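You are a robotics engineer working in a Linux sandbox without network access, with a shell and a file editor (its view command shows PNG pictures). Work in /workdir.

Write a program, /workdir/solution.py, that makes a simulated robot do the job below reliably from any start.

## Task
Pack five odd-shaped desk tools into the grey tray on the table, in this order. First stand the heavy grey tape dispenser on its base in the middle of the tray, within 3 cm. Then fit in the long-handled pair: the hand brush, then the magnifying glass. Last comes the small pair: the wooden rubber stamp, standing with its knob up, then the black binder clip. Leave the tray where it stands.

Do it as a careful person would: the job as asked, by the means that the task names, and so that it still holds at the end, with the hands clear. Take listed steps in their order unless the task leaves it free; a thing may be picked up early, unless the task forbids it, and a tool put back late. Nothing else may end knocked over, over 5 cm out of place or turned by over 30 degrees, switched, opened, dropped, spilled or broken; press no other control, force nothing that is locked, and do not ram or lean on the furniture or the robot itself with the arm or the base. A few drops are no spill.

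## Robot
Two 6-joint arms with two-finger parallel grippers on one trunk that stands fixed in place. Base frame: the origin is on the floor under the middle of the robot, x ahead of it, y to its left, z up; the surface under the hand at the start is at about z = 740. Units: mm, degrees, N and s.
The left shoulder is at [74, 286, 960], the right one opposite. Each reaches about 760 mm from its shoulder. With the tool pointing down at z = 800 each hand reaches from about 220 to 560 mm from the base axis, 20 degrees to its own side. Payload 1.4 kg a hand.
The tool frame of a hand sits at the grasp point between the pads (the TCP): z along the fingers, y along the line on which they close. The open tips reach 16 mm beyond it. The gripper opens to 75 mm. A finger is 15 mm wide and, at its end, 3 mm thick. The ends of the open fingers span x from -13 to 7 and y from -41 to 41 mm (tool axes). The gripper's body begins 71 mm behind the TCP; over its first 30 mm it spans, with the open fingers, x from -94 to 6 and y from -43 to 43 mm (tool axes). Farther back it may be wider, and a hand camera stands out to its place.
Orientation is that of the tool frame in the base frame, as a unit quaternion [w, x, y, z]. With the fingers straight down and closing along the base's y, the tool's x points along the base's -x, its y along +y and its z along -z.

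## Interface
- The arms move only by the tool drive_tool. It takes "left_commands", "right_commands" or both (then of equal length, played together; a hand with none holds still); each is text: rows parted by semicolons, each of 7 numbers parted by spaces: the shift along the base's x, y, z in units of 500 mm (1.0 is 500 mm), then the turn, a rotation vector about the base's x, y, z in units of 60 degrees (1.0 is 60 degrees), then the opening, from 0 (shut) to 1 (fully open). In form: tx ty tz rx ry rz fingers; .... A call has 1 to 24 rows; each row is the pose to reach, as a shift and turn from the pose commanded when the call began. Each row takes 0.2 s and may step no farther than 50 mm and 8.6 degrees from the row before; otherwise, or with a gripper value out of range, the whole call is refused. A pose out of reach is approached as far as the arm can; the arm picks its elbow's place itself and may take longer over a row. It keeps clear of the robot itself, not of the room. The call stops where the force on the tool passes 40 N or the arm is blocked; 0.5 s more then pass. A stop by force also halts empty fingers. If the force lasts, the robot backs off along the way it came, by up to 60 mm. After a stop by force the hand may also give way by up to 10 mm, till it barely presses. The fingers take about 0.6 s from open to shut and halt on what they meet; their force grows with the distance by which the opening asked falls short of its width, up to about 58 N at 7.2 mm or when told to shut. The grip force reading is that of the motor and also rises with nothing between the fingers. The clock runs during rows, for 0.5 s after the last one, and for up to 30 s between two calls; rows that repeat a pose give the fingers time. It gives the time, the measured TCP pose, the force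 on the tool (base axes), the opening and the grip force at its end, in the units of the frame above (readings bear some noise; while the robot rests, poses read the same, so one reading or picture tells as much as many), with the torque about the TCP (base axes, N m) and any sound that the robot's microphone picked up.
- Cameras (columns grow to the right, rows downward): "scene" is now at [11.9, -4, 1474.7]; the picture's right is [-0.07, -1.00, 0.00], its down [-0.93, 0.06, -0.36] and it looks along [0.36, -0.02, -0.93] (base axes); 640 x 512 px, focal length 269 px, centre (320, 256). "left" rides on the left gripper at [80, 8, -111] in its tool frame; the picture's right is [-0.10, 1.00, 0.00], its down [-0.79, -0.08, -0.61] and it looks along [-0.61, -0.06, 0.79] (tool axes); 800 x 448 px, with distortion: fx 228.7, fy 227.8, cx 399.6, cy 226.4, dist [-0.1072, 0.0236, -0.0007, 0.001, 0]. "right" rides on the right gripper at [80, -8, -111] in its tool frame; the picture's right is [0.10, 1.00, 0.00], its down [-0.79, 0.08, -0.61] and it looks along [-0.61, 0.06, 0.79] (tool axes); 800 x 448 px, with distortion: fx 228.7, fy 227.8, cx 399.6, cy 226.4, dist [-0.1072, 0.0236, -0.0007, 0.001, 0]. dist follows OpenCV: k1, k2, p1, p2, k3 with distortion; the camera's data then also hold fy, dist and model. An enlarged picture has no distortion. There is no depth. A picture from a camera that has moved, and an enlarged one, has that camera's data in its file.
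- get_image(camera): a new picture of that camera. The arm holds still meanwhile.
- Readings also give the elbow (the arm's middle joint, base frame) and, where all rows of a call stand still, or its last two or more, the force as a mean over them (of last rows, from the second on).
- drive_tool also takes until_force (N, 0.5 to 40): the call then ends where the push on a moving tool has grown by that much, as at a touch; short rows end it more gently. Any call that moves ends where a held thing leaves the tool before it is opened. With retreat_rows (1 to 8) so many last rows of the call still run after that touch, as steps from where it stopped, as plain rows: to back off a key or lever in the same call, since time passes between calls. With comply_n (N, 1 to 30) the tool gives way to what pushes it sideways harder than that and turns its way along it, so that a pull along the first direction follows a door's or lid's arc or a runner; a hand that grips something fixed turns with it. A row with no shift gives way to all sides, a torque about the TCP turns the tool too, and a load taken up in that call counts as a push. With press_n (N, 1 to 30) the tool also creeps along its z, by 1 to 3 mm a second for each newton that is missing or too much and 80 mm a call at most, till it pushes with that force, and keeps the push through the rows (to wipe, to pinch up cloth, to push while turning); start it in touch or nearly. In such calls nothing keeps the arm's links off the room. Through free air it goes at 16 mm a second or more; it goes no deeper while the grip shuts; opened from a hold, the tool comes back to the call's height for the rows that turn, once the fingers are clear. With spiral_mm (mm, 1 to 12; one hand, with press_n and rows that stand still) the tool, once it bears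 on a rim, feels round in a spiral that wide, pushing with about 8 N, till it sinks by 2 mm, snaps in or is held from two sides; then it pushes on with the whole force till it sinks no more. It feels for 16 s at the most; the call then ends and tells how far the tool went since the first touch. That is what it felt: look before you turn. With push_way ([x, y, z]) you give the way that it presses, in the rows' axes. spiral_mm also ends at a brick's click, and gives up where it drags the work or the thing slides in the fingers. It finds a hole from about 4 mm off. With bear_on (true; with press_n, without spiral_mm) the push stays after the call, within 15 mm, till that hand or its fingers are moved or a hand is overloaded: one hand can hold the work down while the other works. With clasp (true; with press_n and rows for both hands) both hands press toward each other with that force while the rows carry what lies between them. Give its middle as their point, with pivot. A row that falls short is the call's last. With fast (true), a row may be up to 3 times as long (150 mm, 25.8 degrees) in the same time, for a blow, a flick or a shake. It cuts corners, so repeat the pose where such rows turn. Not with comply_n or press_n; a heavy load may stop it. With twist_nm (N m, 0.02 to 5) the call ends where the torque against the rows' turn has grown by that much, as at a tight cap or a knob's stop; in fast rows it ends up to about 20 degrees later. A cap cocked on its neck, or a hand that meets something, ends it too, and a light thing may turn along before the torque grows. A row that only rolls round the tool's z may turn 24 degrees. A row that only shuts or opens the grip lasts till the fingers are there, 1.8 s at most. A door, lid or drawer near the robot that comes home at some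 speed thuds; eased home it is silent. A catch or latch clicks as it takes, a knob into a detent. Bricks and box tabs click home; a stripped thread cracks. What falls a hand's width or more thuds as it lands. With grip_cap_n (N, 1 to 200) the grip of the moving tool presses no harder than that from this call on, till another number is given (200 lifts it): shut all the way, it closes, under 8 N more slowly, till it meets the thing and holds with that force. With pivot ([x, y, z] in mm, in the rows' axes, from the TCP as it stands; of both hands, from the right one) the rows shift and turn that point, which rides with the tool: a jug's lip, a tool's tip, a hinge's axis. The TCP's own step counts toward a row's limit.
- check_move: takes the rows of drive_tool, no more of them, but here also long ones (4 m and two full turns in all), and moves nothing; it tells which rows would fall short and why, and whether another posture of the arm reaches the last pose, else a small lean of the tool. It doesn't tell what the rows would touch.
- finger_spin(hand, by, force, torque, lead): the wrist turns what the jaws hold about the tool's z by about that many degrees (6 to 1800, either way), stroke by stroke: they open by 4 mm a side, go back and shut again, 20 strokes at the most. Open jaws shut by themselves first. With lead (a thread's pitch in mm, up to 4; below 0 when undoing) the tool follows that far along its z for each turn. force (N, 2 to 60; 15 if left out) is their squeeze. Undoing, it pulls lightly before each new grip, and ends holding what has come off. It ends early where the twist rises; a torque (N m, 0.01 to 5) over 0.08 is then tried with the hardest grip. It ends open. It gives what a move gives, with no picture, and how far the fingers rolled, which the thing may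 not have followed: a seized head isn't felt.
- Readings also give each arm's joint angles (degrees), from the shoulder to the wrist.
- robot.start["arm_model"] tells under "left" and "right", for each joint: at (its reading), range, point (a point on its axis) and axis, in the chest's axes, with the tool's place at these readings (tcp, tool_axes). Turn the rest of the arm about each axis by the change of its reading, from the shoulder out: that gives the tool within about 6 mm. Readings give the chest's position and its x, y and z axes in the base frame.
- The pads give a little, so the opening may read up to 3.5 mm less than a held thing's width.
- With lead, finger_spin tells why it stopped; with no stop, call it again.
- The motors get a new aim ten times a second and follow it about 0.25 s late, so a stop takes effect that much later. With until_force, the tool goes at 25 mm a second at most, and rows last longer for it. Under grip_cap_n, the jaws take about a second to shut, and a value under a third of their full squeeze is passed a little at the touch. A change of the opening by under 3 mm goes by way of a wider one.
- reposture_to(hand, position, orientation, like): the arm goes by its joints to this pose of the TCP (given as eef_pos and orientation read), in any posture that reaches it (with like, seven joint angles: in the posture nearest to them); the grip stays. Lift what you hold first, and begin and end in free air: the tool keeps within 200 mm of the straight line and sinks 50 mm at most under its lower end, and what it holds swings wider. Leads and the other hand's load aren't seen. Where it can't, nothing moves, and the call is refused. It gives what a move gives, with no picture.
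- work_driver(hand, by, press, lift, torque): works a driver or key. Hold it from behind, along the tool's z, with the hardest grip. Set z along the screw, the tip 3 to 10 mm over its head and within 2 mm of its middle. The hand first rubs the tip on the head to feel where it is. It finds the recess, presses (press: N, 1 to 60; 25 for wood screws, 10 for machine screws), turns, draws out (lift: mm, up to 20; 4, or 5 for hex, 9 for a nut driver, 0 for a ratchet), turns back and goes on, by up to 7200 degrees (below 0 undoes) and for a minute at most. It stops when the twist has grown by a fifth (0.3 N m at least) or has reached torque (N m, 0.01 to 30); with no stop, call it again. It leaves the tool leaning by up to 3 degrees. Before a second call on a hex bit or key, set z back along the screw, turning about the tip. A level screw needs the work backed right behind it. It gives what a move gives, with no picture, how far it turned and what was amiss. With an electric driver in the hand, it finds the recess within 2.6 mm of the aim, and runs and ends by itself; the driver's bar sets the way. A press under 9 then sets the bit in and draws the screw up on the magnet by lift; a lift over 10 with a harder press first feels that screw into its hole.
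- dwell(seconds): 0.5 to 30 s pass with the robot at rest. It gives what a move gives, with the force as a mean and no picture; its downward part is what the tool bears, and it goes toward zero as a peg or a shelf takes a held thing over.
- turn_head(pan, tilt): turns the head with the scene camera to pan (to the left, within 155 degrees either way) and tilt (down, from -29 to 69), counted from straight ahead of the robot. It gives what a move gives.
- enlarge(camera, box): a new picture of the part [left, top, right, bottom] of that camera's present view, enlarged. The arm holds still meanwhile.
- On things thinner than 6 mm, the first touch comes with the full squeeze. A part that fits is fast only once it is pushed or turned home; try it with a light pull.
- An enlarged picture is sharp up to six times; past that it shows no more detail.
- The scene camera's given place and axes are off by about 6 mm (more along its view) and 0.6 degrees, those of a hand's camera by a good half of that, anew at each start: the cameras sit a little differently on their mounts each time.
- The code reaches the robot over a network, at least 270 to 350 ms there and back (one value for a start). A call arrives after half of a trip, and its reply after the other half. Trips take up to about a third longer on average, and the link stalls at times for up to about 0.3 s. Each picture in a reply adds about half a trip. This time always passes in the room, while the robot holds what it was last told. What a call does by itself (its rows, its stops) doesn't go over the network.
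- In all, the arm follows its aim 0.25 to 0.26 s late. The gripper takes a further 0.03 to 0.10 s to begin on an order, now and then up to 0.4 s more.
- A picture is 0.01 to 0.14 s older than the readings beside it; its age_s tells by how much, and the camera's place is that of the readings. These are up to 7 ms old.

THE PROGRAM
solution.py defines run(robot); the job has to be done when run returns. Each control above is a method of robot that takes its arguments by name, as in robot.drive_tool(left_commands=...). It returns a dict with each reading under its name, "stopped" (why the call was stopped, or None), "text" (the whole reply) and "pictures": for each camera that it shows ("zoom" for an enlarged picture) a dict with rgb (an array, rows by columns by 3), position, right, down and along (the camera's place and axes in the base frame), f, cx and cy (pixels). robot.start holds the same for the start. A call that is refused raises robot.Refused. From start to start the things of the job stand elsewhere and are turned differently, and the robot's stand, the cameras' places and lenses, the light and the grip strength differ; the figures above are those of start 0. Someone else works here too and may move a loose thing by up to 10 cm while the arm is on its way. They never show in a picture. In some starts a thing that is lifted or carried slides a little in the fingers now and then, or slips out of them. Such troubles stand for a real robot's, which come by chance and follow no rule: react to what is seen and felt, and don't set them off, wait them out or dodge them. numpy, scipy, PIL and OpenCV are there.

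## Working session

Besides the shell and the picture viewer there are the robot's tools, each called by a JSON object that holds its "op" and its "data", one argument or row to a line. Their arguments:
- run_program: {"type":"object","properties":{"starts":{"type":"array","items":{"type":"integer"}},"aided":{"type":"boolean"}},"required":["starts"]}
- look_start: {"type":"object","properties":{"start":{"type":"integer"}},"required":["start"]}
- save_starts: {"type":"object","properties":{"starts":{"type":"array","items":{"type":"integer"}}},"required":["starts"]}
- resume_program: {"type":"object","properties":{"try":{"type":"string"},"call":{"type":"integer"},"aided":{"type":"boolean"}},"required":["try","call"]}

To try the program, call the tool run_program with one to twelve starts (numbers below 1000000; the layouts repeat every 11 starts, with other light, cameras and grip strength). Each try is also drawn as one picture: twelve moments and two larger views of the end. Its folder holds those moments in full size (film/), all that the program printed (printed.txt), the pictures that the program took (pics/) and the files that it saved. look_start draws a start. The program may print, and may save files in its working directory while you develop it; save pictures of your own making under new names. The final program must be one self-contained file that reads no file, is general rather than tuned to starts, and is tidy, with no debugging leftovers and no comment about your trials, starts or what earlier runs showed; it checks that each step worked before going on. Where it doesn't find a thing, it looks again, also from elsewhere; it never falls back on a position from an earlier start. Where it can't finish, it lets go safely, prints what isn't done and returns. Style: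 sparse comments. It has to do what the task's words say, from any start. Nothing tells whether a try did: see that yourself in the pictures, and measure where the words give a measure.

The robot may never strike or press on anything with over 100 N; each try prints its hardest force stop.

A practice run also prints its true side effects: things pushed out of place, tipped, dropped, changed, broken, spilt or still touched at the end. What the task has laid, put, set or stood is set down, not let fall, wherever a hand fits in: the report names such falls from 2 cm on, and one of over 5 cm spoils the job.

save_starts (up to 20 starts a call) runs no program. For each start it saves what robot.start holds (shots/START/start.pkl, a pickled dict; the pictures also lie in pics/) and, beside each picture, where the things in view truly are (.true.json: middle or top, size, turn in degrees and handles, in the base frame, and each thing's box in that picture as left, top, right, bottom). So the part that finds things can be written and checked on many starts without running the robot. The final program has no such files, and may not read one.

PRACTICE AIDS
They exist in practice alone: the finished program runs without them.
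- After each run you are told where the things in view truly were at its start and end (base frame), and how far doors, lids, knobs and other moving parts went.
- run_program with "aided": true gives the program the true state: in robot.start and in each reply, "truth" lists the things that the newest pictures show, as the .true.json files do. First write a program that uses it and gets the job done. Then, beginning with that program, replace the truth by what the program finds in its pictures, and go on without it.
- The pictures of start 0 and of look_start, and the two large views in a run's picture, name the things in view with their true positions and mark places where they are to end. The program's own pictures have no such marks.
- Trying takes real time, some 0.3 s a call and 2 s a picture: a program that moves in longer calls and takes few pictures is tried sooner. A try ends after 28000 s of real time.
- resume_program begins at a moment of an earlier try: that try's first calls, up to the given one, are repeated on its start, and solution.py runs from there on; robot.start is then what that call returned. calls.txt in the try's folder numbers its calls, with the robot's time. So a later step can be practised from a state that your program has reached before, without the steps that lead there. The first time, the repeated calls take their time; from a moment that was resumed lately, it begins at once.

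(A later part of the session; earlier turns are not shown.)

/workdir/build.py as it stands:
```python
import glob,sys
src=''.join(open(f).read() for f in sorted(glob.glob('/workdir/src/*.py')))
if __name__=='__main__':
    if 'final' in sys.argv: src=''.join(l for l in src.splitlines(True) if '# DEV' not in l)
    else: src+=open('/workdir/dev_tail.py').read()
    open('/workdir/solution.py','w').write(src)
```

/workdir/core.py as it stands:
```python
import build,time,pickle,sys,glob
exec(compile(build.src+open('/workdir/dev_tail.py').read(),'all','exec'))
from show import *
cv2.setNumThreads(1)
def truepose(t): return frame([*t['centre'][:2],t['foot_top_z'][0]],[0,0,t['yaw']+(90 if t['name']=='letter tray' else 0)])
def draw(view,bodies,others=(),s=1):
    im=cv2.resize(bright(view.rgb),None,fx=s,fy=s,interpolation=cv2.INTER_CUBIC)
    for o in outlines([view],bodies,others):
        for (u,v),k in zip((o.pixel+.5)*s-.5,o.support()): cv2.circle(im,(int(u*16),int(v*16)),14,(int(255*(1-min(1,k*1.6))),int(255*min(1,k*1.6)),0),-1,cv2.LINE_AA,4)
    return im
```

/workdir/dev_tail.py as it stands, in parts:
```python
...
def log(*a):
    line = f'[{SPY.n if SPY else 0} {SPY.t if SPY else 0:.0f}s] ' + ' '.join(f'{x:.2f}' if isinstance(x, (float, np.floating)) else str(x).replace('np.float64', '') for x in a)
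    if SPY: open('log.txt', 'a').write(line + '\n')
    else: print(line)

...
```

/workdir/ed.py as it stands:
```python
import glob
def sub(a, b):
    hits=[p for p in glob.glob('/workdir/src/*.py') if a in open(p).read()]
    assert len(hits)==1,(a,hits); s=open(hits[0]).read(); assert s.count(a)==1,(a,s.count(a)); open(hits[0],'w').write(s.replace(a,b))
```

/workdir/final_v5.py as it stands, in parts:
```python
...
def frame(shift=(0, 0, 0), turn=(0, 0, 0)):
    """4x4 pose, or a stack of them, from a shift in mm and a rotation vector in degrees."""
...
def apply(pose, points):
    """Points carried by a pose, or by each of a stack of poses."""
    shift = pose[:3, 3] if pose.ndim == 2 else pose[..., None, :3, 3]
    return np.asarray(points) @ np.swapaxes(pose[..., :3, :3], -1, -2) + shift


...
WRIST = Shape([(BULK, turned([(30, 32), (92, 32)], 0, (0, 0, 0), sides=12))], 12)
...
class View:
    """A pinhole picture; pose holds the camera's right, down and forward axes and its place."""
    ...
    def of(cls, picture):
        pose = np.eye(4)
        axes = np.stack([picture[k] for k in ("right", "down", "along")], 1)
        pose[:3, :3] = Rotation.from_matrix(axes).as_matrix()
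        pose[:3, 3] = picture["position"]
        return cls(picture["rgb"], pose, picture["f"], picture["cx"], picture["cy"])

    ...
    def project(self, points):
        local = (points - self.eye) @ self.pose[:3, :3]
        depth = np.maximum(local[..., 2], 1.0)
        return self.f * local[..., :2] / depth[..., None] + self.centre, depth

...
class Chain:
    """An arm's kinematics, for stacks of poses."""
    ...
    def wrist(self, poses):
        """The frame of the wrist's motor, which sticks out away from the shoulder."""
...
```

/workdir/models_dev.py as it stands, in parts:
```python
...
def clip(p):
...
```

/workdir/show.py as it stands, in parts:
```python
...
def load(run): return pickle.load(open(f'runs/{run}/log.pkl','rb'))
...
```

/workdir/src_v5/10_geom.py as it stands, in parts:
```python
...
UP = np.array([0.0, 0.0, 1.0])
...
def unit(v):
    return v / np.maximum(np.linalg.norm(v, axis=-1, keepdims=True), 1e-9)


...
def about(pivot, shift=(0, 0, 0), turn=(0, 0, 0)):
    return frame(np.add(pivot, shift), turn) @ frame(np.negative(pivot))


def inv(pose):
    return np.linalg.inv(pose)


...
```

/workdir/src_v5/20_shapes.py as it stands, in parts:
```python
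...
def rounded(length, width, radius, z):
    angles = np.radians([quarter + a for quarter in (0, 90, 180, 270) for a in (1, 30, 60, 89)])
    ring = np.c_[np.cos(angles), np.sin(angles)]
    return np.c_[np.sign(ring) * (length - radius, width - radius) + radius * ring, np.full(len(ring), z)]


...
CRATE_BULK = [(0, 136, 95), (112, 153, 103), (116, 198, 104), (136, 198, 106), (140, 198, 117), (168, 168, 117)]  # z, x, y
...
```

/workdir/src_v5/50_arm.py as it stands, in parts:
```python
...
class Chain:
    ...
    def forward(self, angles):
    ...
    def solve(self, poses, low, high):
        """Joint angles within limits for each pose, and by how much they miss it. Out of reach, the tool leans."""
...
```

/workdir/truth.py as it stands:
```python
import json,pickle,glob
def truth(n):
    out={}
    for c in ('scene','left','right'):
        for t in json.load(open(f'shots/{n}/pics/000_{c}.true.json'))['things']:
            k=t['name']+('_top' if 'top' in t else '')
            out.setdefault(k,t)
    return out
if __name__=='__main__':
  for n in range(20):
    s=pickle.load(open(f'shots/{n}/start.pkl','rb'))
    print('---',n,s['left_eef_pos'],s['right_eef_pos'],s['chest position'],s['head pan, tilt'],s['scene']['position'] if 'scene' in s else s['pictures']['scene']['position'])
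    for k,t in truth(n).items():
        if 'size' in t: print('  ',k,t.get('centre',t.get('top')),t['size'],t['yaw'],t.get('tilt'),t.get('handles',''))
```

```bash
cd /workdir && export OMP_NUM_THREADS=1 OPENBLAS_NUM_THREADS=1 && ls runs/027_start5000/film | head -40 | tr '\n' ' '; ls shots | head -40 | tr '\n' ' '; cat > wr.py <<'E'
import pickle, numpy as np, cv2, sys
import final_v5 as S
ims=[]
for n in (0,1,2,3,4,5):
    st=pickle.load(open(f'shots/{n}/start.pkl','rb'))
    v=S.View.of(st['pictures']['scene'])
    chest=S.frame(st['chest position']); chest[:3,:3]=np.transpose(st['chest axes'])
    side='left'
    ch=S.Chain(st['arm_model'][side],chest)
    w=ch.wrist(ch.tool)
    c=v.project(w[:3,3])[0]
    x0,y0=int(c[0])-70,int(c[1])-70
    im=cv2.resize((np.clip(v.rgb/np.percentile(v.rgb,99),0,1)**.7*255).astype(np.uint8)[max(y0,0):y0+140,max(x0,0):x0+140],(560,560),interpolation=cv2.INTER_CUBIC)
    for sign,col in ((1,(255,0,0)),(-1,(0,255,0))):
        for u in v.project(S.apply(w,S.WRIST.corners*(sign,1,1)))[0]:
            cv2.circle(im,(int((u[0]-x0+.5)*4),int((u[1]-y0+.5)*4)),2,col,-1)
    ims.append(im)
cv2.imwrite('wrist_check.png',np.vstack([np.hstack(ims[:3]),np.hstack(ims[3:])])[...,::-1])
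E
python wr.py
```

```text
00_0s.png 01_24s.png 02_48s.png 03_65s.png 04_89s.png 05_113s.png 06_144s.png 07_187s.png 08_235s.png 09_276s.png 10_344s.png 11_423s.png 0 1 10 11 12 13 14 15 16 17 18 19 2 3 4 5 6 7 8 9 
```

View /workdir/wrist_check.png

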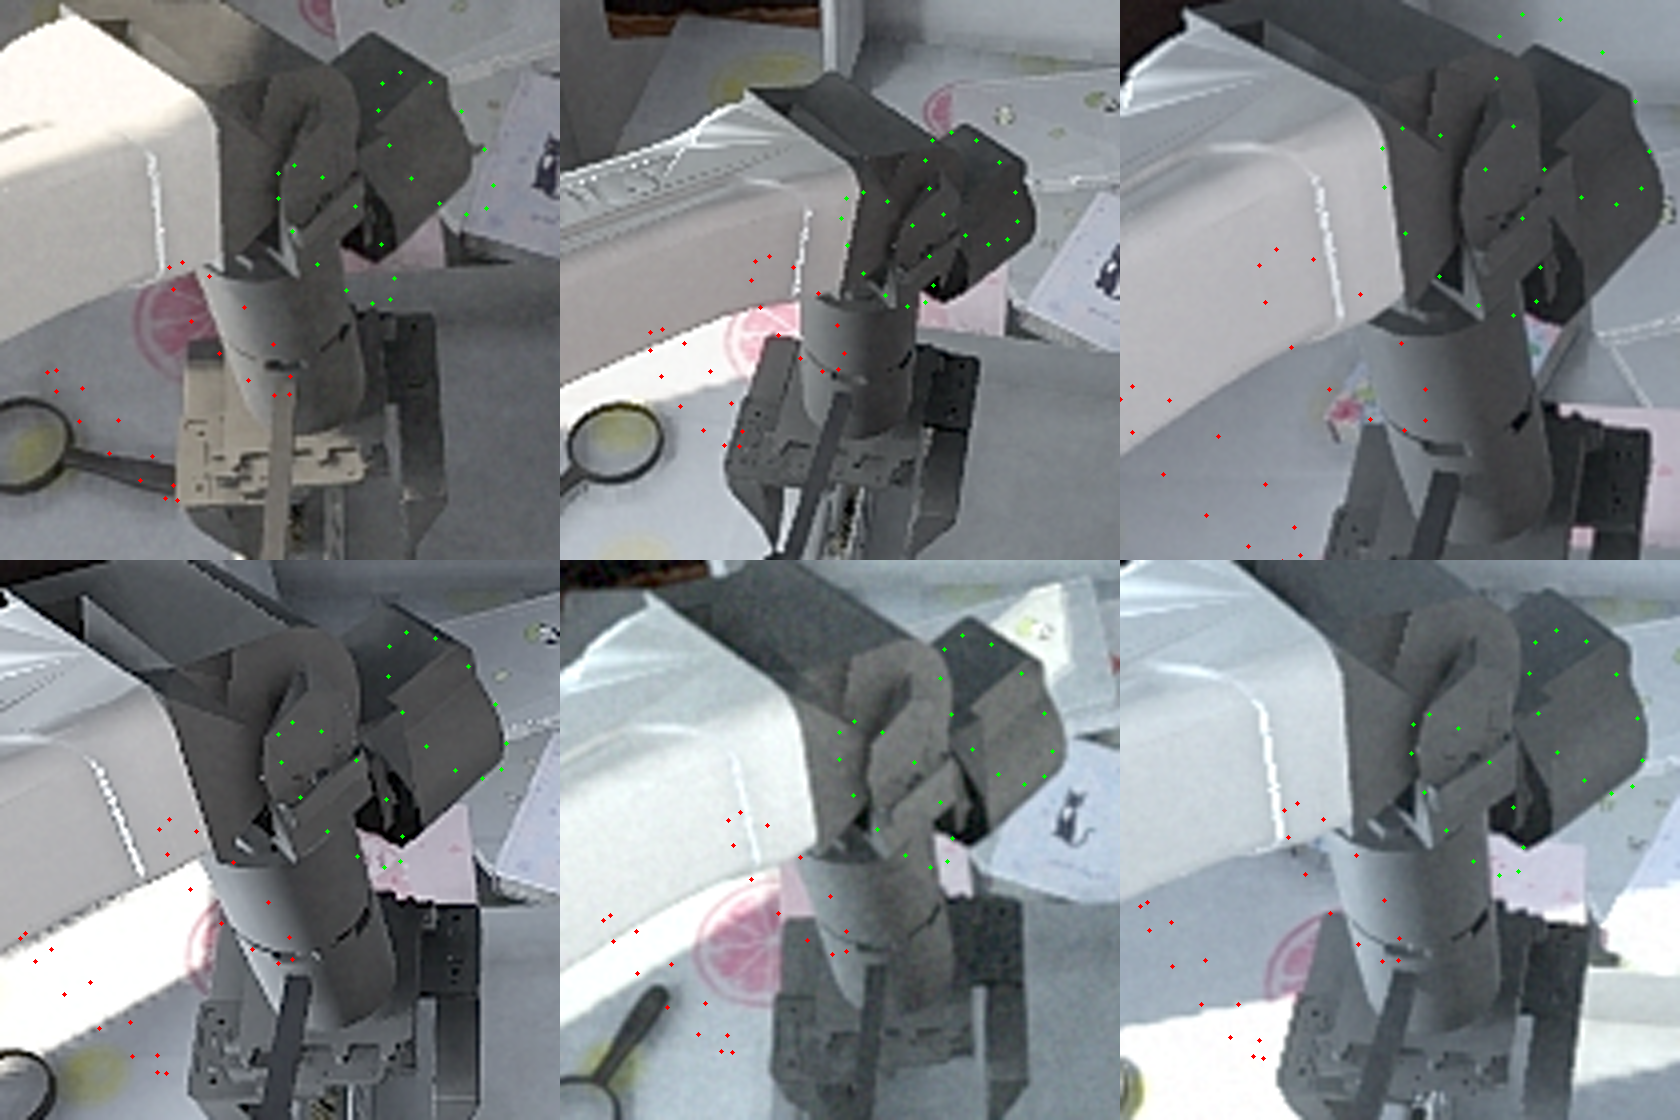

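```bash
cd /workdir && export OMP_NUM_THREADS=1 OPENBLAS_NUM_THREADS=1 && python - <<'E'
from ed import sub
sub("out = unit(np.cross(along, np.cross(centre - self.points[0], UP)))","out = unit(np.cross(along, np.cross(UP, centre - self.points[0])))")
E
grep -n "out = unit" src/50_arm.py; cat mc.py; echo ------; cat t10.py; echo -----; cat mock.py | head -80
```

```text
68:        out = unit(np.cross(along, np.cross(UP, centre - self.points[0])))
from t10 import *
G=log.__globals__; G['log']=lambda *a:None
rng=np.random.default_rng(int(sys.argv[1]))
for n in map(int,sys.argv[2:]):
    w=world(n); edge=w.tray.pose[0,3]-122
    for t in w.tools:
        room=Room(w,t); home=t.body; S=slots(w,room,t,t.rests[0]); out=[]
        for k in range(300):
            if len(out)>=6: break
            a=rng.uniform(0,2*np.pi); d=rng.uniform(55,100)
            b=home.moved(about(home.middle,(d*np.cos(a),d*np.sin(a),0),rng.normal()*8*UP))
            gap=room.gap(b.pose,t.points); pts=apply(b.pose,t.points)
            if gap<10 or b.middle[0]<edge+25 or w.margin(b.middle)>0 or b.middle[0]>edge+310 or abs(b.middle[1]-w.tray.pose[1,3])>470: continue
            t.body=b; plan=plan_transfer(arms,room,t,*S)
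            if not plan: 
                plan2=plan_transfer(arms,room,t,*spots(w,room,t,t.rests[0]))
                print('   NO PLAN',n,t.name,b.middle[:2].round(),round(heading(b.pose[:3,0])),'gap',gap.round(),'table ok' if plan2 else 'NONE',flush=True)
            out.append((float(gap.round()),round(float(plan[1].cost),1) if plan else None))
        t.body=home; print(n,t.name[:2],out,flush=True)
        plan=plan_transfer(arms,room,t,*S); t.body=Body(t.shape,S[0][plan[-1]])
------
from core import *
from truth import truth
class R: start=pickle.load(open('shots/0/start.pkl','rb'))
arms=[Arm(R,s) for s in ('left','right')]
def world(n):
    tr=truth(n); w=World(R); w.tray=Body(TRAY,truepose(tr['letter tray'])); w.head=View.of(R.start['pictures']['scene'])
    c=np.array(tr['letter tray']['centre']); w.crate=Body(CRATE,frame((c[0]+274,c[1]-315,740),(0,0,90)))
    for t in w.tools: t.body=Body(t.shape,truepose(tr[t.name])); t.home=t.body.middle
    return w
if __name__=='__main__':
  for n in map(int,sys.argv[1:]):
    w=world(n); print('--',n); said=[]
    log.__globals__['log']=lambda *a: said.append(a)
    for t in w.tools:
        said.clear(); t0=time.time(); room=Room(w,t); S=slots(w,room,t,t.rests[0]); S=(S[0],S[1]+(crowding(arms,room,w.tools[-1],S[0]) if t is w.tools[-2] else 0)); said.clear(); t2=time.time(); plan=plan_transfer(arms,room,t,*S); t3=time.time()
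        if not plan: print(t.name,'NO PLAN',len(S[0])); continue
        arm,grasp,width,k=plan; slot=S[0][k]; o=[a for a in said if a[1]==arm.side][0]
        short=lambda d:d[:d.index(' p[')]+d[d.index(']')+1:].replace(' roll0','').replace(' roll-0','').replace(' tilt0','')
        print(f'{t.name[:2]} {arm.side[0]} {t2-t0:.0f}+{t3-t2:.0f}s w{width:.0f} z{grasp.pose[2,3]-740:.0f}',short(o[2]),short(o[3]),(inv(w.tray.pose)@slot)[:2,3],round(heading(slot[:3,0])),f'{S[1][k]:.1f}')
        t.body=Body(t.shape,slot)
-----
"""logic smoke test: ideal robot, vision replaced by truth, with injected troubles"""
from core import *
from truth import truth
G=log.__globals__
class Mock:
    class Refused(Exception): pass
    def __init__(s,n,slip,seed):
        s.start=pickle.load(open('shots/0/start.pkl','rb')); s.rng=np.random.default_rng(seed); s.slip=slip; s.n=0
        s.tr=truth(n); s.true={t:truepose(s.tr[t]) for t in NAMES}
        s.pose={}; s.width={}; s.held={}
        for side in ('left','right'):
            w,x,y,z=s.start[side+'_orientation']; s.pose[side]=frame(s.start[side+'_eef_pos'],Rotation.from_quat([x,y,z,w]).as_rotvec(degrees=True)); s.width[side]=75.; s.held[side]=None
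        s.cmd=dict(s.pose)
    def reply(s):
        r=dict(stopped=None)
        for side,p in s.pose.items():
            x,y,z,w=Rotation.from_matrix(p[:3,:3]).as_quat(); r[side+'_orientation']=[w,x,y,z]; r[side+'_eef_pos']=p[:3,3]; r[side+'_gripper_width']=s.width[side]
        return r
    def drop(s,side,fall):
        t,h=s.held[side]; p=s.pose[side]@h; rest=t.rest_like(p) if not fall else t.rests[s.rng.integers(len(t.rests))]
        q=p@inv(rest); g=s.job.world.ground(p[:3,3]); s.true[t.name]=frame((*q[:2,3],g),heading(q[:3,0])*UP)@rest; s.held[side]=None
        print('   mock:', 'SLIP' if fall else 'let go', t.name, 'from', round(apply(p,t.shape.corners)[:,2].min()-g,1))
    def check_move(s,**kw): return dict(text="every row is in reach")
    def drive_tool(s,**kw):
        s.n+=1
        for side in ('left','right'):
            if side+'_commands' not in kw: continue
            rows=np.array([r.split() for r in kw[side+'_commands'].split(';')],float); assert len(rows)<=24
            st=np.diff(np.vstack([np.zeros(6),rows[:,:6]]),axis=0); assert np.linalg.norm(st[:,:3],axis=1).max()*500<50
            r=rows[-1]; c=s.cmd[side]; s.cmd[side]=c=about(c[:3,3],r[:3]*500,r[3:6]*60)@c; p=c.copy(); o=r[6]*75
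            if s.held[side]:
                t,h=s.held[side]; pts=apply(p@h,t.shape.corners); low=pts[:,2].min()-s.job.world.ground(pts.mean(0))
                if low<0: p[2,3]-=low
            s.pose[side]=p
            if s.held[side]:
                if o>s.width[side]: s.drop(side,False); s.width[side]=o
                elif low>10 and s.rng.random()<s.slip: s.drop(side,True); s.width[side]=0
            else:
                if o<s.width[side]-3:
                    for t in s.job.world.tools:
                        h=inv(p)@s.true[t.name]; x,y,z=apply(h,t.points).T; b=(z<16)&(x<8)&(x>z-20)&(np.abs(y)<s.width[side]/2)&(z>-50)
                        if b.any() and np.ptp(y[b])>o: s.held[side]=(t,h); o=np.ptp(y[b])
                s.width[side]=o
        return s.reply()
def patch(m):
    def find_tray(w):
        w.tray=Body(TRAY,m.true['letter tray']); c=np.array(m.tr['letter tray']['centre']); w.crate=Body(CRATE,frame((c[0]+274,c[1]-315,740),(0,0,90))); return [1]
    def survey(w,views=None):
        for t in w.tools: t.body=Body(t.shape,m.true[t.name])
        return []
    def observe(w,arm,rough,target=None):
        if arm.held: arm.held=Body(arm.held.shape,m.held[arm.side][1])
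        return None,[]
    World.find_tray=find_tray; World.survey=survey; World.observe=observe; World.find=lambda *a:True
    World.turn_head=lambda w,*a:setattr(w,'head',View.of(m.start['pictures']['scene'])); Arm.calibrate=lambda a:None
    Arm.picture=lambda a,*k:View.of(m.start['pictures'][a.side]).at(a.mount)
    G['FRICTION']=np.zeros(6)
    G['log']=lambda *a: a[0] in ('plan',) and print('  ',*a)
if __name__=='__main__':
    slip=float(sys.argv[1])
    for n in map(int,sys.argv[2:]):
        m=Mock(n%11,slip,n); patch(m); t0=time.time(); m.job=Job(m); print('--',n); m.job.run(); print('calls',m.n,'cpu',round(time.time()-t0))
```

```bash
cd /workdir && export OMP_NUM_THREADS=1 OPENBLAS_NUM_THREADS=1 && cat > near.py <<'E'
"""how near the wrist housing (as read, corrected by the last estimate of the errors) came to the true crate"""
from core import *
import re
def load(p):
    f=open(p,'rb')
    while True:
        try: yield pickle.load(f)
        except EOFError: return
for d in sorted(glob.glob(f'runs/{sys.argv[1]}_*')):
    calls=list(load(d+'/calls.pkl')); st=calls[0][3]
    from truth import truth
    n=int(d.split('start')[1]); c=np.array(truth(n%11)['letter tray']['centre'])
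    cx=round((c[0]-10)/50)*50+10+274; cy=round((c[1]-17)/50)*50+17-315
    crate=frame((cx,cy,740),(0,0,90))
    chest=frame(st['chest position']); chest[:3,:3]=np.transpose(st['chest axes'])
    ch=Chain(st['arm_model']['right'],chest)
    L=open(d+'/log.txt').read().splitlines(); errs=[]; side=None; plans=[]
    for l in L:
        k=int(l[1:].split()[0])
        if ' observe ' in l: side=l.split()[3]
        if ' plan ' in l: plans.append((k,l.split()[3]))
        if ' error ' in l and side=='right': errs.append((k,np.array(re.findall(r'-?\d+\.\d*',l.split('error')[1]),float)))
    worst={}
    z,a,b=np.transpose(CRATE_BULK)
    zz=np.arange(100,169,2.); solid=np.vstack([rounded(np.interp(h,z,a),np.interp(h,z,b),5,h) for h in zz])
    for k,name,kw,r in calls:
        if 'right_commands' not in kw or name!='drive_tool': continue
        w,x,y,zq=r['right_orientation']; read=frame(r['right_eef_pos'],Rotation.from_quat([x,y,zq,w]).as_rotvec(degrees=True))
        e=[e for j,e in errs if j<=k]
        if not e: continue
        e=e[-1]; ang=ch.solve(read[None],*ch.limits)[0][0]; p=ch.forward((ang+e[:6])[None])[0][0]; p=about(p[:3,3],e[6:9]+e[9:12],e[12:15])@p
        q=apply(inv(crate)@ch.wrist(p),WRIST.cloud)
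        hz=np.clip(q[:,2],0,168); dx=np.abs(q[:,0])-np.interp(hz,z,a); dy=np.abs(q[:,1])-np.interp(hz,z,b); dz=q[:,2]-168
        D=np.c_[dx,dy,dz]; g=(np.linalg.norm(np.maximum(D,0),axis=1)+np.minimum(D.max(1),0)).min()
        t=[t for j,t in plans if j<=k]; t=t[-1] if t else '-'
        worst[t]=min(worst.get(t,99),round(g))
    print(d,n%11,worst)
E
python near.py 025; python near.py 027; python t10.py 0 1 2 3 4 5 6 7 8 9 10
```

```text
runs/025_start105 6 {'tape': -2, 'rubber': 99, 'binder': 19}
runs/025_start106 7 {'tape': 24, 'rubber': 72, 'binder': 89}
runs/025_start107 8 {'tape': 31, 'rubber': 99, 'binder': 99}
runs/025_start108 9 {'tape': 15, 'rubber': 97, 'binder': 89}
runs/025_start109 10 {'tape': -3, 'rubber': 99, 'binder': 99}
runs/025_start110 0 {'tape': 52, 'rubber': 89, 'binder': 99}
runs/025_start111 1 {'tape': 18, 'rubber': 57, 'binder': 52}
runs/025_start112 2 {'tape': -1, 'rubber': 99}
runs/025_start113 3 {'tape': 21, 'rubber': 93, 'binder': 58}
runs/025_start114 4 {'tape': 0, 'rubber': 80, 'binder': 99}
runs/025_start115 5 {'tape': 1, 'rubber': 98, 'binder': 45}
runs/025_start116 6 {'tape': -2, 'rubber': 92, 'binder': 31}
runs/027_start5000 6 {'tape': -2, 'rubber': 91, 'binder': -9}
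-- 0
ta r 0+0s w57 z26 (c0.4 yaw-90 lean10 open75) (c1.1 yaw-12 lean10 open75) [ 11. -12.] -12 0.0
ha l 1+0s w32 z58 (c1.0 yaw0 lean10 open50) (c2.6 yaw-10 lean10 open58) [ 0. 69.] -10 0.3
ma l 2+1s w16 z18 (c0.4 yaw71 lean10 open42) (c4.6 yaw-75 lean10 open42) [-120.  -21.] -75 3.0
ru r 4+1s w31 z62 (c0.9 yaw-66 lean20 open57) (c3.3 yaw45 lean20 open57) [114. -66.] 45 0.5
bi r 1+2s w14 z18 (c7.2 yaw18 lean10 open32) (c9.5 yaw90 lean10 open32) [-33. -78.] 180 0.6
-- 1
ta r 0+0s w57 z26 (c1.7 yaw-90 lean10 open75 tilt8) (c3.4 yaw-12 lean10 open75) [ 11. -12.] -12 0.0
ha l 1+0s w21 z62 (c7.3 yaw0 lean10 open33) (c8.6 yaw-10 lean10 open47) [ 0. 69.] -10 0.3
ma l 2+0s w16 z18 (c0.3 yaw-31 lean10 open42) (c4.1 yaw-75 lean10 open42) [-120.  -21.] -75 3.0
ru r 4+1s w31 z62 (c2.1 yaw60 lean30 open57) (c5.4 yaw15 lean30 open57) [120. -60.] -105 0.4
bi r 1+3s w14 z18 (c6.3 yaw-53 lean10 open40) (c9.0 yaw0 lean10 open32) [-12. -81.] -90 0.2
-- 2
ta r 0+0s w57 z26 (c0.8 yaw-90 lean10 open75) (c1.5 yaw-11 lean10 open75) [ 11. -12.] -11 0.0
ha l 1+0s w32 z58 (c0.6 yaw0 lean10 open58) (c1.5 yaw1 lean10 open58) [ 3. 66.] 1 0.2
ma l 2+0s w16 z18 (c0.3 yaw-24 lean10 open42) (c3.7 yaw-4 lean10 open34) [-54. -72.] 176 0.9
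ru r 3+0s w31 z63 (c0.3 yaw-54 lean10 open57) (c2.4 yaw91 lean10 open57) [-114.    6.] 1 0.6
bi r 0+1s w32 z19 (c1.6 yaw41 lean20 open58) (c4.8 yaw-29 lean20 open58) [123. -66.] -119 0.5
-- 3
ta r 0+0s w57 z26 (c0.4 yaw-90 lean10 open75) (c1.8 yaw-12 lean10 open75) [ 11. -12.] -12 0.0
ha l 1+0s w32 z58 (c0.9 yaw0 lean10 open50) (c2.0 yaw-5 lean10 open58) [ 3. 69.] -5 0.2
ma l 2+0s w16 z18 (c0.3 yaw19 lean10 open42) (c5.2 yaw-70 lean10 open34) [-117.  -24.] -70 4.0
ru r 4+1s w30 z62 (c0.9 yaw20 lean20 open56) (c3.5 yaw30 lean20 open56) [111. -66.] -120 0.9
bi r 1+3s w14 z18 (c5.8 yaw-37 lean10 open40) (c8.9 yaw0 lean10 open26) [ -3. -81.] -90 0.2
-- 4
ta r 0+1s w61 z26 (c7.0 yaw-89 lean13 roll8 open75 tilt8) (c7.7 yaw-11 lean13 roll8 open75) [ 11. -12.] -12 0.0
ha l 1+0s w32 z58 (c0.9 yaw0 lean10 open50) (c2.0 yaw-5 lean10 open58) [ 3. 69.] -5 0.2
ma l 1+0s w16 z18 (c0.3 yaw-27 lean10 open42) (c4.1 yaw-5 lean10 open28) [-51. -72.] 175 0.9
ru r 3+0s w30 z63 (c0.3 yaw8 lean10 open56) (c2.1 yaw75 lean10 open56) [-126.   18.] 105 1.1
bi r 1+2s w32 z19 (c5.3 yaw22 lean30 open44) (c9.6 yaw75 lean30 open50) [117. -66.] 165 0.2
-- 5
ta r 0+1s w61 z26 (c7.4 yaw-89 lean13 roll8 open75 tilt8) (c8.0 yaw-11 lean13 roll8 open75) [ 11. -12.] -12 0.0
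ha l 1+0s w21 z62 (c4.7 yaw-1 lean0 open39) (c5.6 yaw-10 lean0 open47) [ 3. 66.] -10 0.2
ma l 2+0s w16 z18 (c0.1 yaw3 lean0 open42) (c3.8 yaw-75 lean0 open42) [-120.  -21.] -75 3.0
ru r 3+1s w30 z62 (c0.9 yaw-4 lean20 open56) (c2.6 yaw45 lean20 open56) [120. -60.] -105 0.3
bi r 1+1s w32 z18 (c0.3 yaw79 lean10 open58) (c3.2 yaw90 lean10 open50) [-30. -78.] 0 0.6
-- 6
ta r 0+1s w57 z40 (c4.1 yaw90 lean10 open75 tilt-15) (c6.3 yaw-12 lean10 open75) [ 11. -12.] 168 0.0
ha l 1+0s w32 z58 (c0.5 yaw9 lean10 open58) (c1.5 yaw-5 lean10 open58) [ 3. 69.] -5 0.2
ma l 1+0s w16 z19 (c1.3 yaw17 lean20 open42) (c4.3 yaw-10 lean20 open34) [-54. -75.] 170 0.9
ru r 3+1s w31 z62 (c0.9 yaw-24 lean20 open57) (c3.6 yaw15 lean20 open49) [111. -66.] 75 0.4
bi r 1+2s w33 z22 (c5.2 yaw-40 lean13 roll8 open51) (c8.1 yaw-14 lean13 roll8 open45) [-111.   21.] 75 0.2
-- 7
ta r 0+0s w57 z26 (c1.1 yaw-90 lean10 open75 tilt8) (c3.0 yaw-12 lean10 open75) [ 11. -12.] -12 0.0
ha l 1+0s w32 z57 (c1.5 yaw0 lean20 open50) (c2.9 yaw-5 lean20 open58) [ 3. 69.] -5 0.2
ma l 2+0s w16 z19 (c2.0 yaw-59 lean20 open42 tilt8) (c7.1 yaw-10 lean20 open34) [-54. -75.] 170 0.9
ru r 3+1s w31 z62 (c1.9 yaw46 lean30 open57) (c4.9 yaw15 lean30 open57) [120. -60.] 75 0.2
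bi r 1+2s w32 z18 (c1.9 yaw-33 lean10 open50) (c6.6 yaw-15 lean10 open44) [-114.    9.] -105 0.4
-- 8
ta r 0+0s w57 z26 (c0.5 yaw-90 lean10 open75) (c1.9 yaw-12 lean10 open75) [ 11. -12.] -12 0.0
ha l 1+0s w32 z58 (c0.9 yaw-3 lean10 open50) (c1.9 yaw-5 lean10 open58) [ 3. 69.] -5 0.2
ma l 2+0s w16 z18 (c0.3 yaw24 lean10 open42) (c5.3 yaw-70 lean10 open34) [-117.  -24.] -70 4.0
ru r 3+1s w30 z62 (c0.9 yaw54 lean20 open56) (c3.3 yaw30 lean20 open56) [111. -66.] 60 0.6
bi r 1+2s w32 z18 (c0.3 yaw88 lean10 open58) (c3.7 yaw90 lean10 open50) [-21. -78.] 0 0.8
-- 9
ta r 0+0s w57 z26 (c0.7 yaw-90 lean10 open75) (c1.5 yaw-12 lean10 open75) [ 11. -12.] -12 0.0
ha l 1+0s w21 z62 (c7.2 yaw-2 lean10 open33) (c8.1 yaw-10 lean10 open47) [ 3. 66.] -10 0.2
ma l 1+1s w16 z19 (c1.3 yaw77 lean20 open42) (c4.5 yaw-10 lean20 open34) [-54. -75.] 170 0.9
ru r 3+1s w31 z62 (c0.9 yaw-70 lean20 open57) (c3.2 yaw45 lean20 open57) [114. -66.] 45 0.4
bi r 1+2s w32 z18 (c1.2 yaw-76 lean10 open58) (c3.7 yaw-15 lean10 open50) [-114.    9.] -105 0.4
-- 10
ta r 0+1s w57 z40 (c3.9 yaw90 lean10 open75 tilt-8) (c6.1 yaw-12 lean10 open75) [ 11. -12.] 168 0.0
ha l 1+0s w32 z57 (c1.5 yaw0 lean20 open50) (c2.9 yaw-5 lean20 open58) [ 3. 69.] -5 0.2
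ma l 1+0s w19 z18 (c1.5 yaw43 lean10 open45) (c5.5 yaw-65 lean10 open45) [-108.  -24.] -65 3.0
ru r 3+1s w31 z62 (c1.9 yaw25 lean30 open57) (c4.9 yaw15 lean30 open57) [120. -60.] -105 0.4
bi r 1+2s w32 z18 (c0.3 yaw-86 lean10 open58) (c5.7 yaw90 lean10 open44) [-12. -78.] 0 1.0
```

```bash
cd /workdir && export OMP_NUM_THREADS=1 OPENBLAS_NUM_THREADS=1 && python build.py && (python mc.py 1 0 1 2 3 4 5 > mc_a.txt 2>&1 & python mc.py 2 6 7 8 9 10 > mc_b.txt 2>&1; wait); cat mc_a.txt mc_b.txt | cut -c1-130
```

```text
0 ta [(28.0, 2.8), (28.0, 0.8), (28.0, 9.8), (28.0, 0.4), (28.0, 0.4), (28.0, 6.9)]
0 ha [(20.0, 1.5), (16.0, 0.9), (28.0, 0.3), (12.0, 1.9), (12.0, 0.3), (12.0, 0.3)]
0 ma [(28.0, 0.3), (28.0, 0.4), (28.0, 0.3), (28.0, 1.0), (28.0, 0.3), (28.0, 0.3)]
0 ru [(28.0, 0.3), (28.0, 0.4), (28.0, 0.4), (28.0, 0.4), (28.0, 0.3), (28.0, 0.4)]
0 bi [(28.0, 1.7), (18.0, 9.9), (28.0, 1.4), (12.0, 12.5), (14.0, 11.7), (12.0, 13.2)]
1 ta [(12.0, 23.5), (16.0, 0.6), (28.0, 0.9), (28.0, 0.9), (28.0, 3.8), (28.0, 0.9)]
1 ha [(28.0, 0.9), (24.0, 1.0), (28.0, 0.9), (28.0, 0.9), (28.0, 0.9), (28.0, 1.7)]
1 ma [(28.0, 0.4), (28.0, 0.3), (28.0, 0.3), (28.0, 0.3), (28.0, 0.3), (28.0, 0.6)]
1 ru [(20.0, 5.7), (24.0, 5.4), (23.0, 1.0), (28.0, 0.9), (28.0, 0.4), (22.0, 6.0)]
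1 bi [(18.0, 18.8), (20.0, 8.3), (26.0, 7.6), (28.0, 1.7), (12.0, 14.6), (28.0, 1.7)]
2 ta [(28.0, 0.6), (28.0, 5.5), (10.0, 0.5), (28.0, 1.5), (28.0, 7.3), (28.0, 10.0)]
2 ha [(20.0, 0.3), (21.0, 0.3), (28.0, 0.3), (11.0, 0.3), (22.0, 0.3), (22.0, 0.9)]
2 ma [(28.0, 0.3), (28.0, 0.3), (28.0, 0.3), (16.0, 1.2), (28.0, 0.3), (28.0, 0.3)]
2 ru [(28.0, 0.9), (28.0, 0.9), (28.0, 0.9), (28.0, 0.3), (22.0, 0.9), (28.0, 0.9)]
2 bi [(28.0, 1.4), (28.0, 1.4), (28.0, 1.6), (28.0, 1.4), (28.0, 1.4), (28.0, 1.5)]
3 ta [(28.0, 4.6), (28.0, 0.4), (10.0, 1.5), (16.0, 0.3), (28.0, 3.2), (28.0, 0.3)]
3 ha [(28.0, 0.3), (28.0, 0.3), (28.0, 0.5), (28.0, 0.5), (28.0, 0.3), (28.0, 0.3)]
3 ma [(28.0, 0.3), (28.0, 0.3), (28.0, 0.3), (28.0, 0.3), (28.0, 0.3), (28.0, 0.3)]
3 ru [(28.0, 0.3), (28.0, 0.3), (28.0, 0.3), (28.0, 0.3), (28.0, 0.3), (28.0, 0.3)]
3 bi [(28.0, 1.7), (28.0, 7.8), (28.0, 4.8), (28.0, 1.7), (28.0, 1.4), (28.0, 9.5)]
4 ta [(28.0, 0.5), (28.0, 0.6), (28.0, 0.6), (23.0, 0.5), (28.0, 5.0), (24.0, 20.7)]
4 ha [(28.0, 0.3), (28.0, 0.4), (28.0, 0.3), (28.0, 0.3), (28.0, 0.5), (28.0, 0.3)]
4 ma [(28.0, 0.3), (28.0, 0.4), (28.0, 0.3), (28.0, 0.3), (28.0, 0.3), (28.0, 0.5)]
4 ru [(28.0, 0.3), (28.0, 0.4), (28.0, 0.4), (28.0, 0.3), (28.0, 0.3), (28.0, 0.3)]
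4 bi [(22.0, 9.2), (28.0, 1.4), (28.0, 1.4), (28.0, 3.7), (28.0, 1.4), (28.0, 1.4)]
5 ta [(10.0, 0.8), (28.0, 0.9), (24.0, 20.7), (11.0, 26.4), (28.0, 1.4), (28.0, 3.2)]
5 ha [(28.0, 0.3), (28.0, 0.3), (28.0, 0.3), (26.0, 1.0), (28.0, 0.3), (28.0, 0.3)]
5 ma [(28.0, 0.1), (28.0, 0.2), (28.0, 0.1), (28.0, 0.2), (28.0, 0.2), (28.0, 0.1)]
5 ru [(28.0, 0.4), (28.0, 0.4), (28.0, 0.3), (17.0, 0.3), (28.0, 0.3), (28.0, 0.3)]
5 bi [(12.0, 4.9), (28.0, 0.7), (28.0, 0.3), (28.0, 5.6), (28.0, 0.3), (16.0, 2.7)]
6 ta [(17.0, 13.4), (28.0, 0.9), (24.0, 1.0), (28.0, 2.3), (13.0, 0.4), (10.0, 29.5)]
6 ha [(11.0, 0.4), (28.0, 0.3), (28.0, 0.9), (28.0, 0.3), (10.0, 4.6), (16.0, 0.3)]
6 ma [(28.0, 0.4), (28.0, 0.4), (28.0, 0.4), (28.0, 1.3), (28.0, 1.4), (28.0, 0.3)]
6 ru [(28.0, 0.4), (28.0, 0.4), (28.0, 0.3), (28.0, 0.4), (28.0, 0.4), (28.0, 0.3)]
6 bi [(28.0, 22.2), (28.0, 1.7), (28.0, 1.7), (28.0, 9.6), (28.0, 1.4), (18.0, 6.0)]
7 ta [(28.0, 5.8), (28.0, 7.4), (28.0, 7.8), (28.0, 3.1), (12.0, 10.1), (28.0, 2.8)]
7 ha [(28.0, 1.0), (28.0, 0.9), (28.0, 0.9), (28.0, 0.9), (28.0, 0.9), (28.0, 0.9)]
7 ma [(28.0, 1.4), (28.0, 7.9), (28.0, 1.8), (28.0, 1.3), (28.0, 1.4), (28.0, 1.6)]
7 ru [(28.0, 0.3), (28.0, 1.5), (28.0, 1.0), (28.0, 0.3), (28.0, 0.9), (28.0, 0.6)]
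7 bi [(28.0, 1.4), (28.0, 1.4), (12.0, 13.2), (28.0, 1.4), (28.0, 1.5), (28.0, 1.4)]
8 ta [(28.0, 0.4), (26.0, 19.6), (12.0, 22.2), (28.0, 0.4), (16.0, 1.0), (20.0, 2.8)]
8 ha [(28.0, 0.3), (28.0, 0.4), (28.0, 0.6), (28.0, 0.5), (14.0, 0.3), (28.0, 0.3)]
8 ma [(28.0, 0.3), (28.0, 0.3), (28.0, 0.5), (28.0, 0.4), (28.0, 0.4), (28.0, 0.3)]
8 ru [(28.0, 0.4), (28.0, 0.4), (28.0, 0.3), (20.0, 0.3), (28.0, 0.4), (28.0, 0.3)]
8 bi [(28.0, 1.4), (28.0, 1.5), (28.0, 1.4), (28.0, 1.4), (28.0, 1.5), (28.0, 1.4)]
9 ta [(28.0, 8.4), (28.0, 1.5), (18.0, 20.7), (14.0, 6.7), (28.0, 1.6), (28.0, 2.1)]
9 ha [(11.0, 0.3), (24.0, 0.3), (28.0, 0.9), (27.0, 1.5), (28.0, 0.3), (15.0, 0.3)]
9 ma [(28.0, 1.3), (28.0, 1.3), (28.0, 1.3), (28.0, 1.3), (28.0, 1.3), (28.0, 1.4)]
9 ru [(28.0, 0.3), (28.0, 0.3), (28.0, 0.3), (28.0, 0.3), (28.0, 0.3), (28.0, 0.3)]
9 bi [(28.0, 1.5), (28.0, 1.6), (28.0, 1.5), (28.0, 1.7), (28.0, 1.7), (28.0, 1.7)]
   NO PLAN 10 tape dispenser [ 591. -347.] -89 gap 16.0 NONE
10 ta [(28.0, 7.1), (20.0, 8.6), (26.0, 13.4), (16.0, None), (23.0, 22.4), (27.0, 9.9)]
10 ha [(28.0, 1.0), (10.0, 0.9), (28.0, 0.9), (26.0, 2.0), (28.0, 0.9), (28.0, 0.9)]
10 ma [(28.0, 0.3), (28.0, 1.4), (28.0, 0.3), (28.0, 0.4), (28.0, 0.3), (28.0, 0.3)]
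10 ru [(28.0, 1.5), (21.0, 0.4), (24.0, 2.7), (14.0, 3.8), (28.0, 2.2), (28.0, 0.9)]
10 bi [(28.0, 2.0), (28.0, 1.8), (28.0, 4.5), (28.0, 1.5), (28.0, 1.4), (26.0, 7.4)]
```

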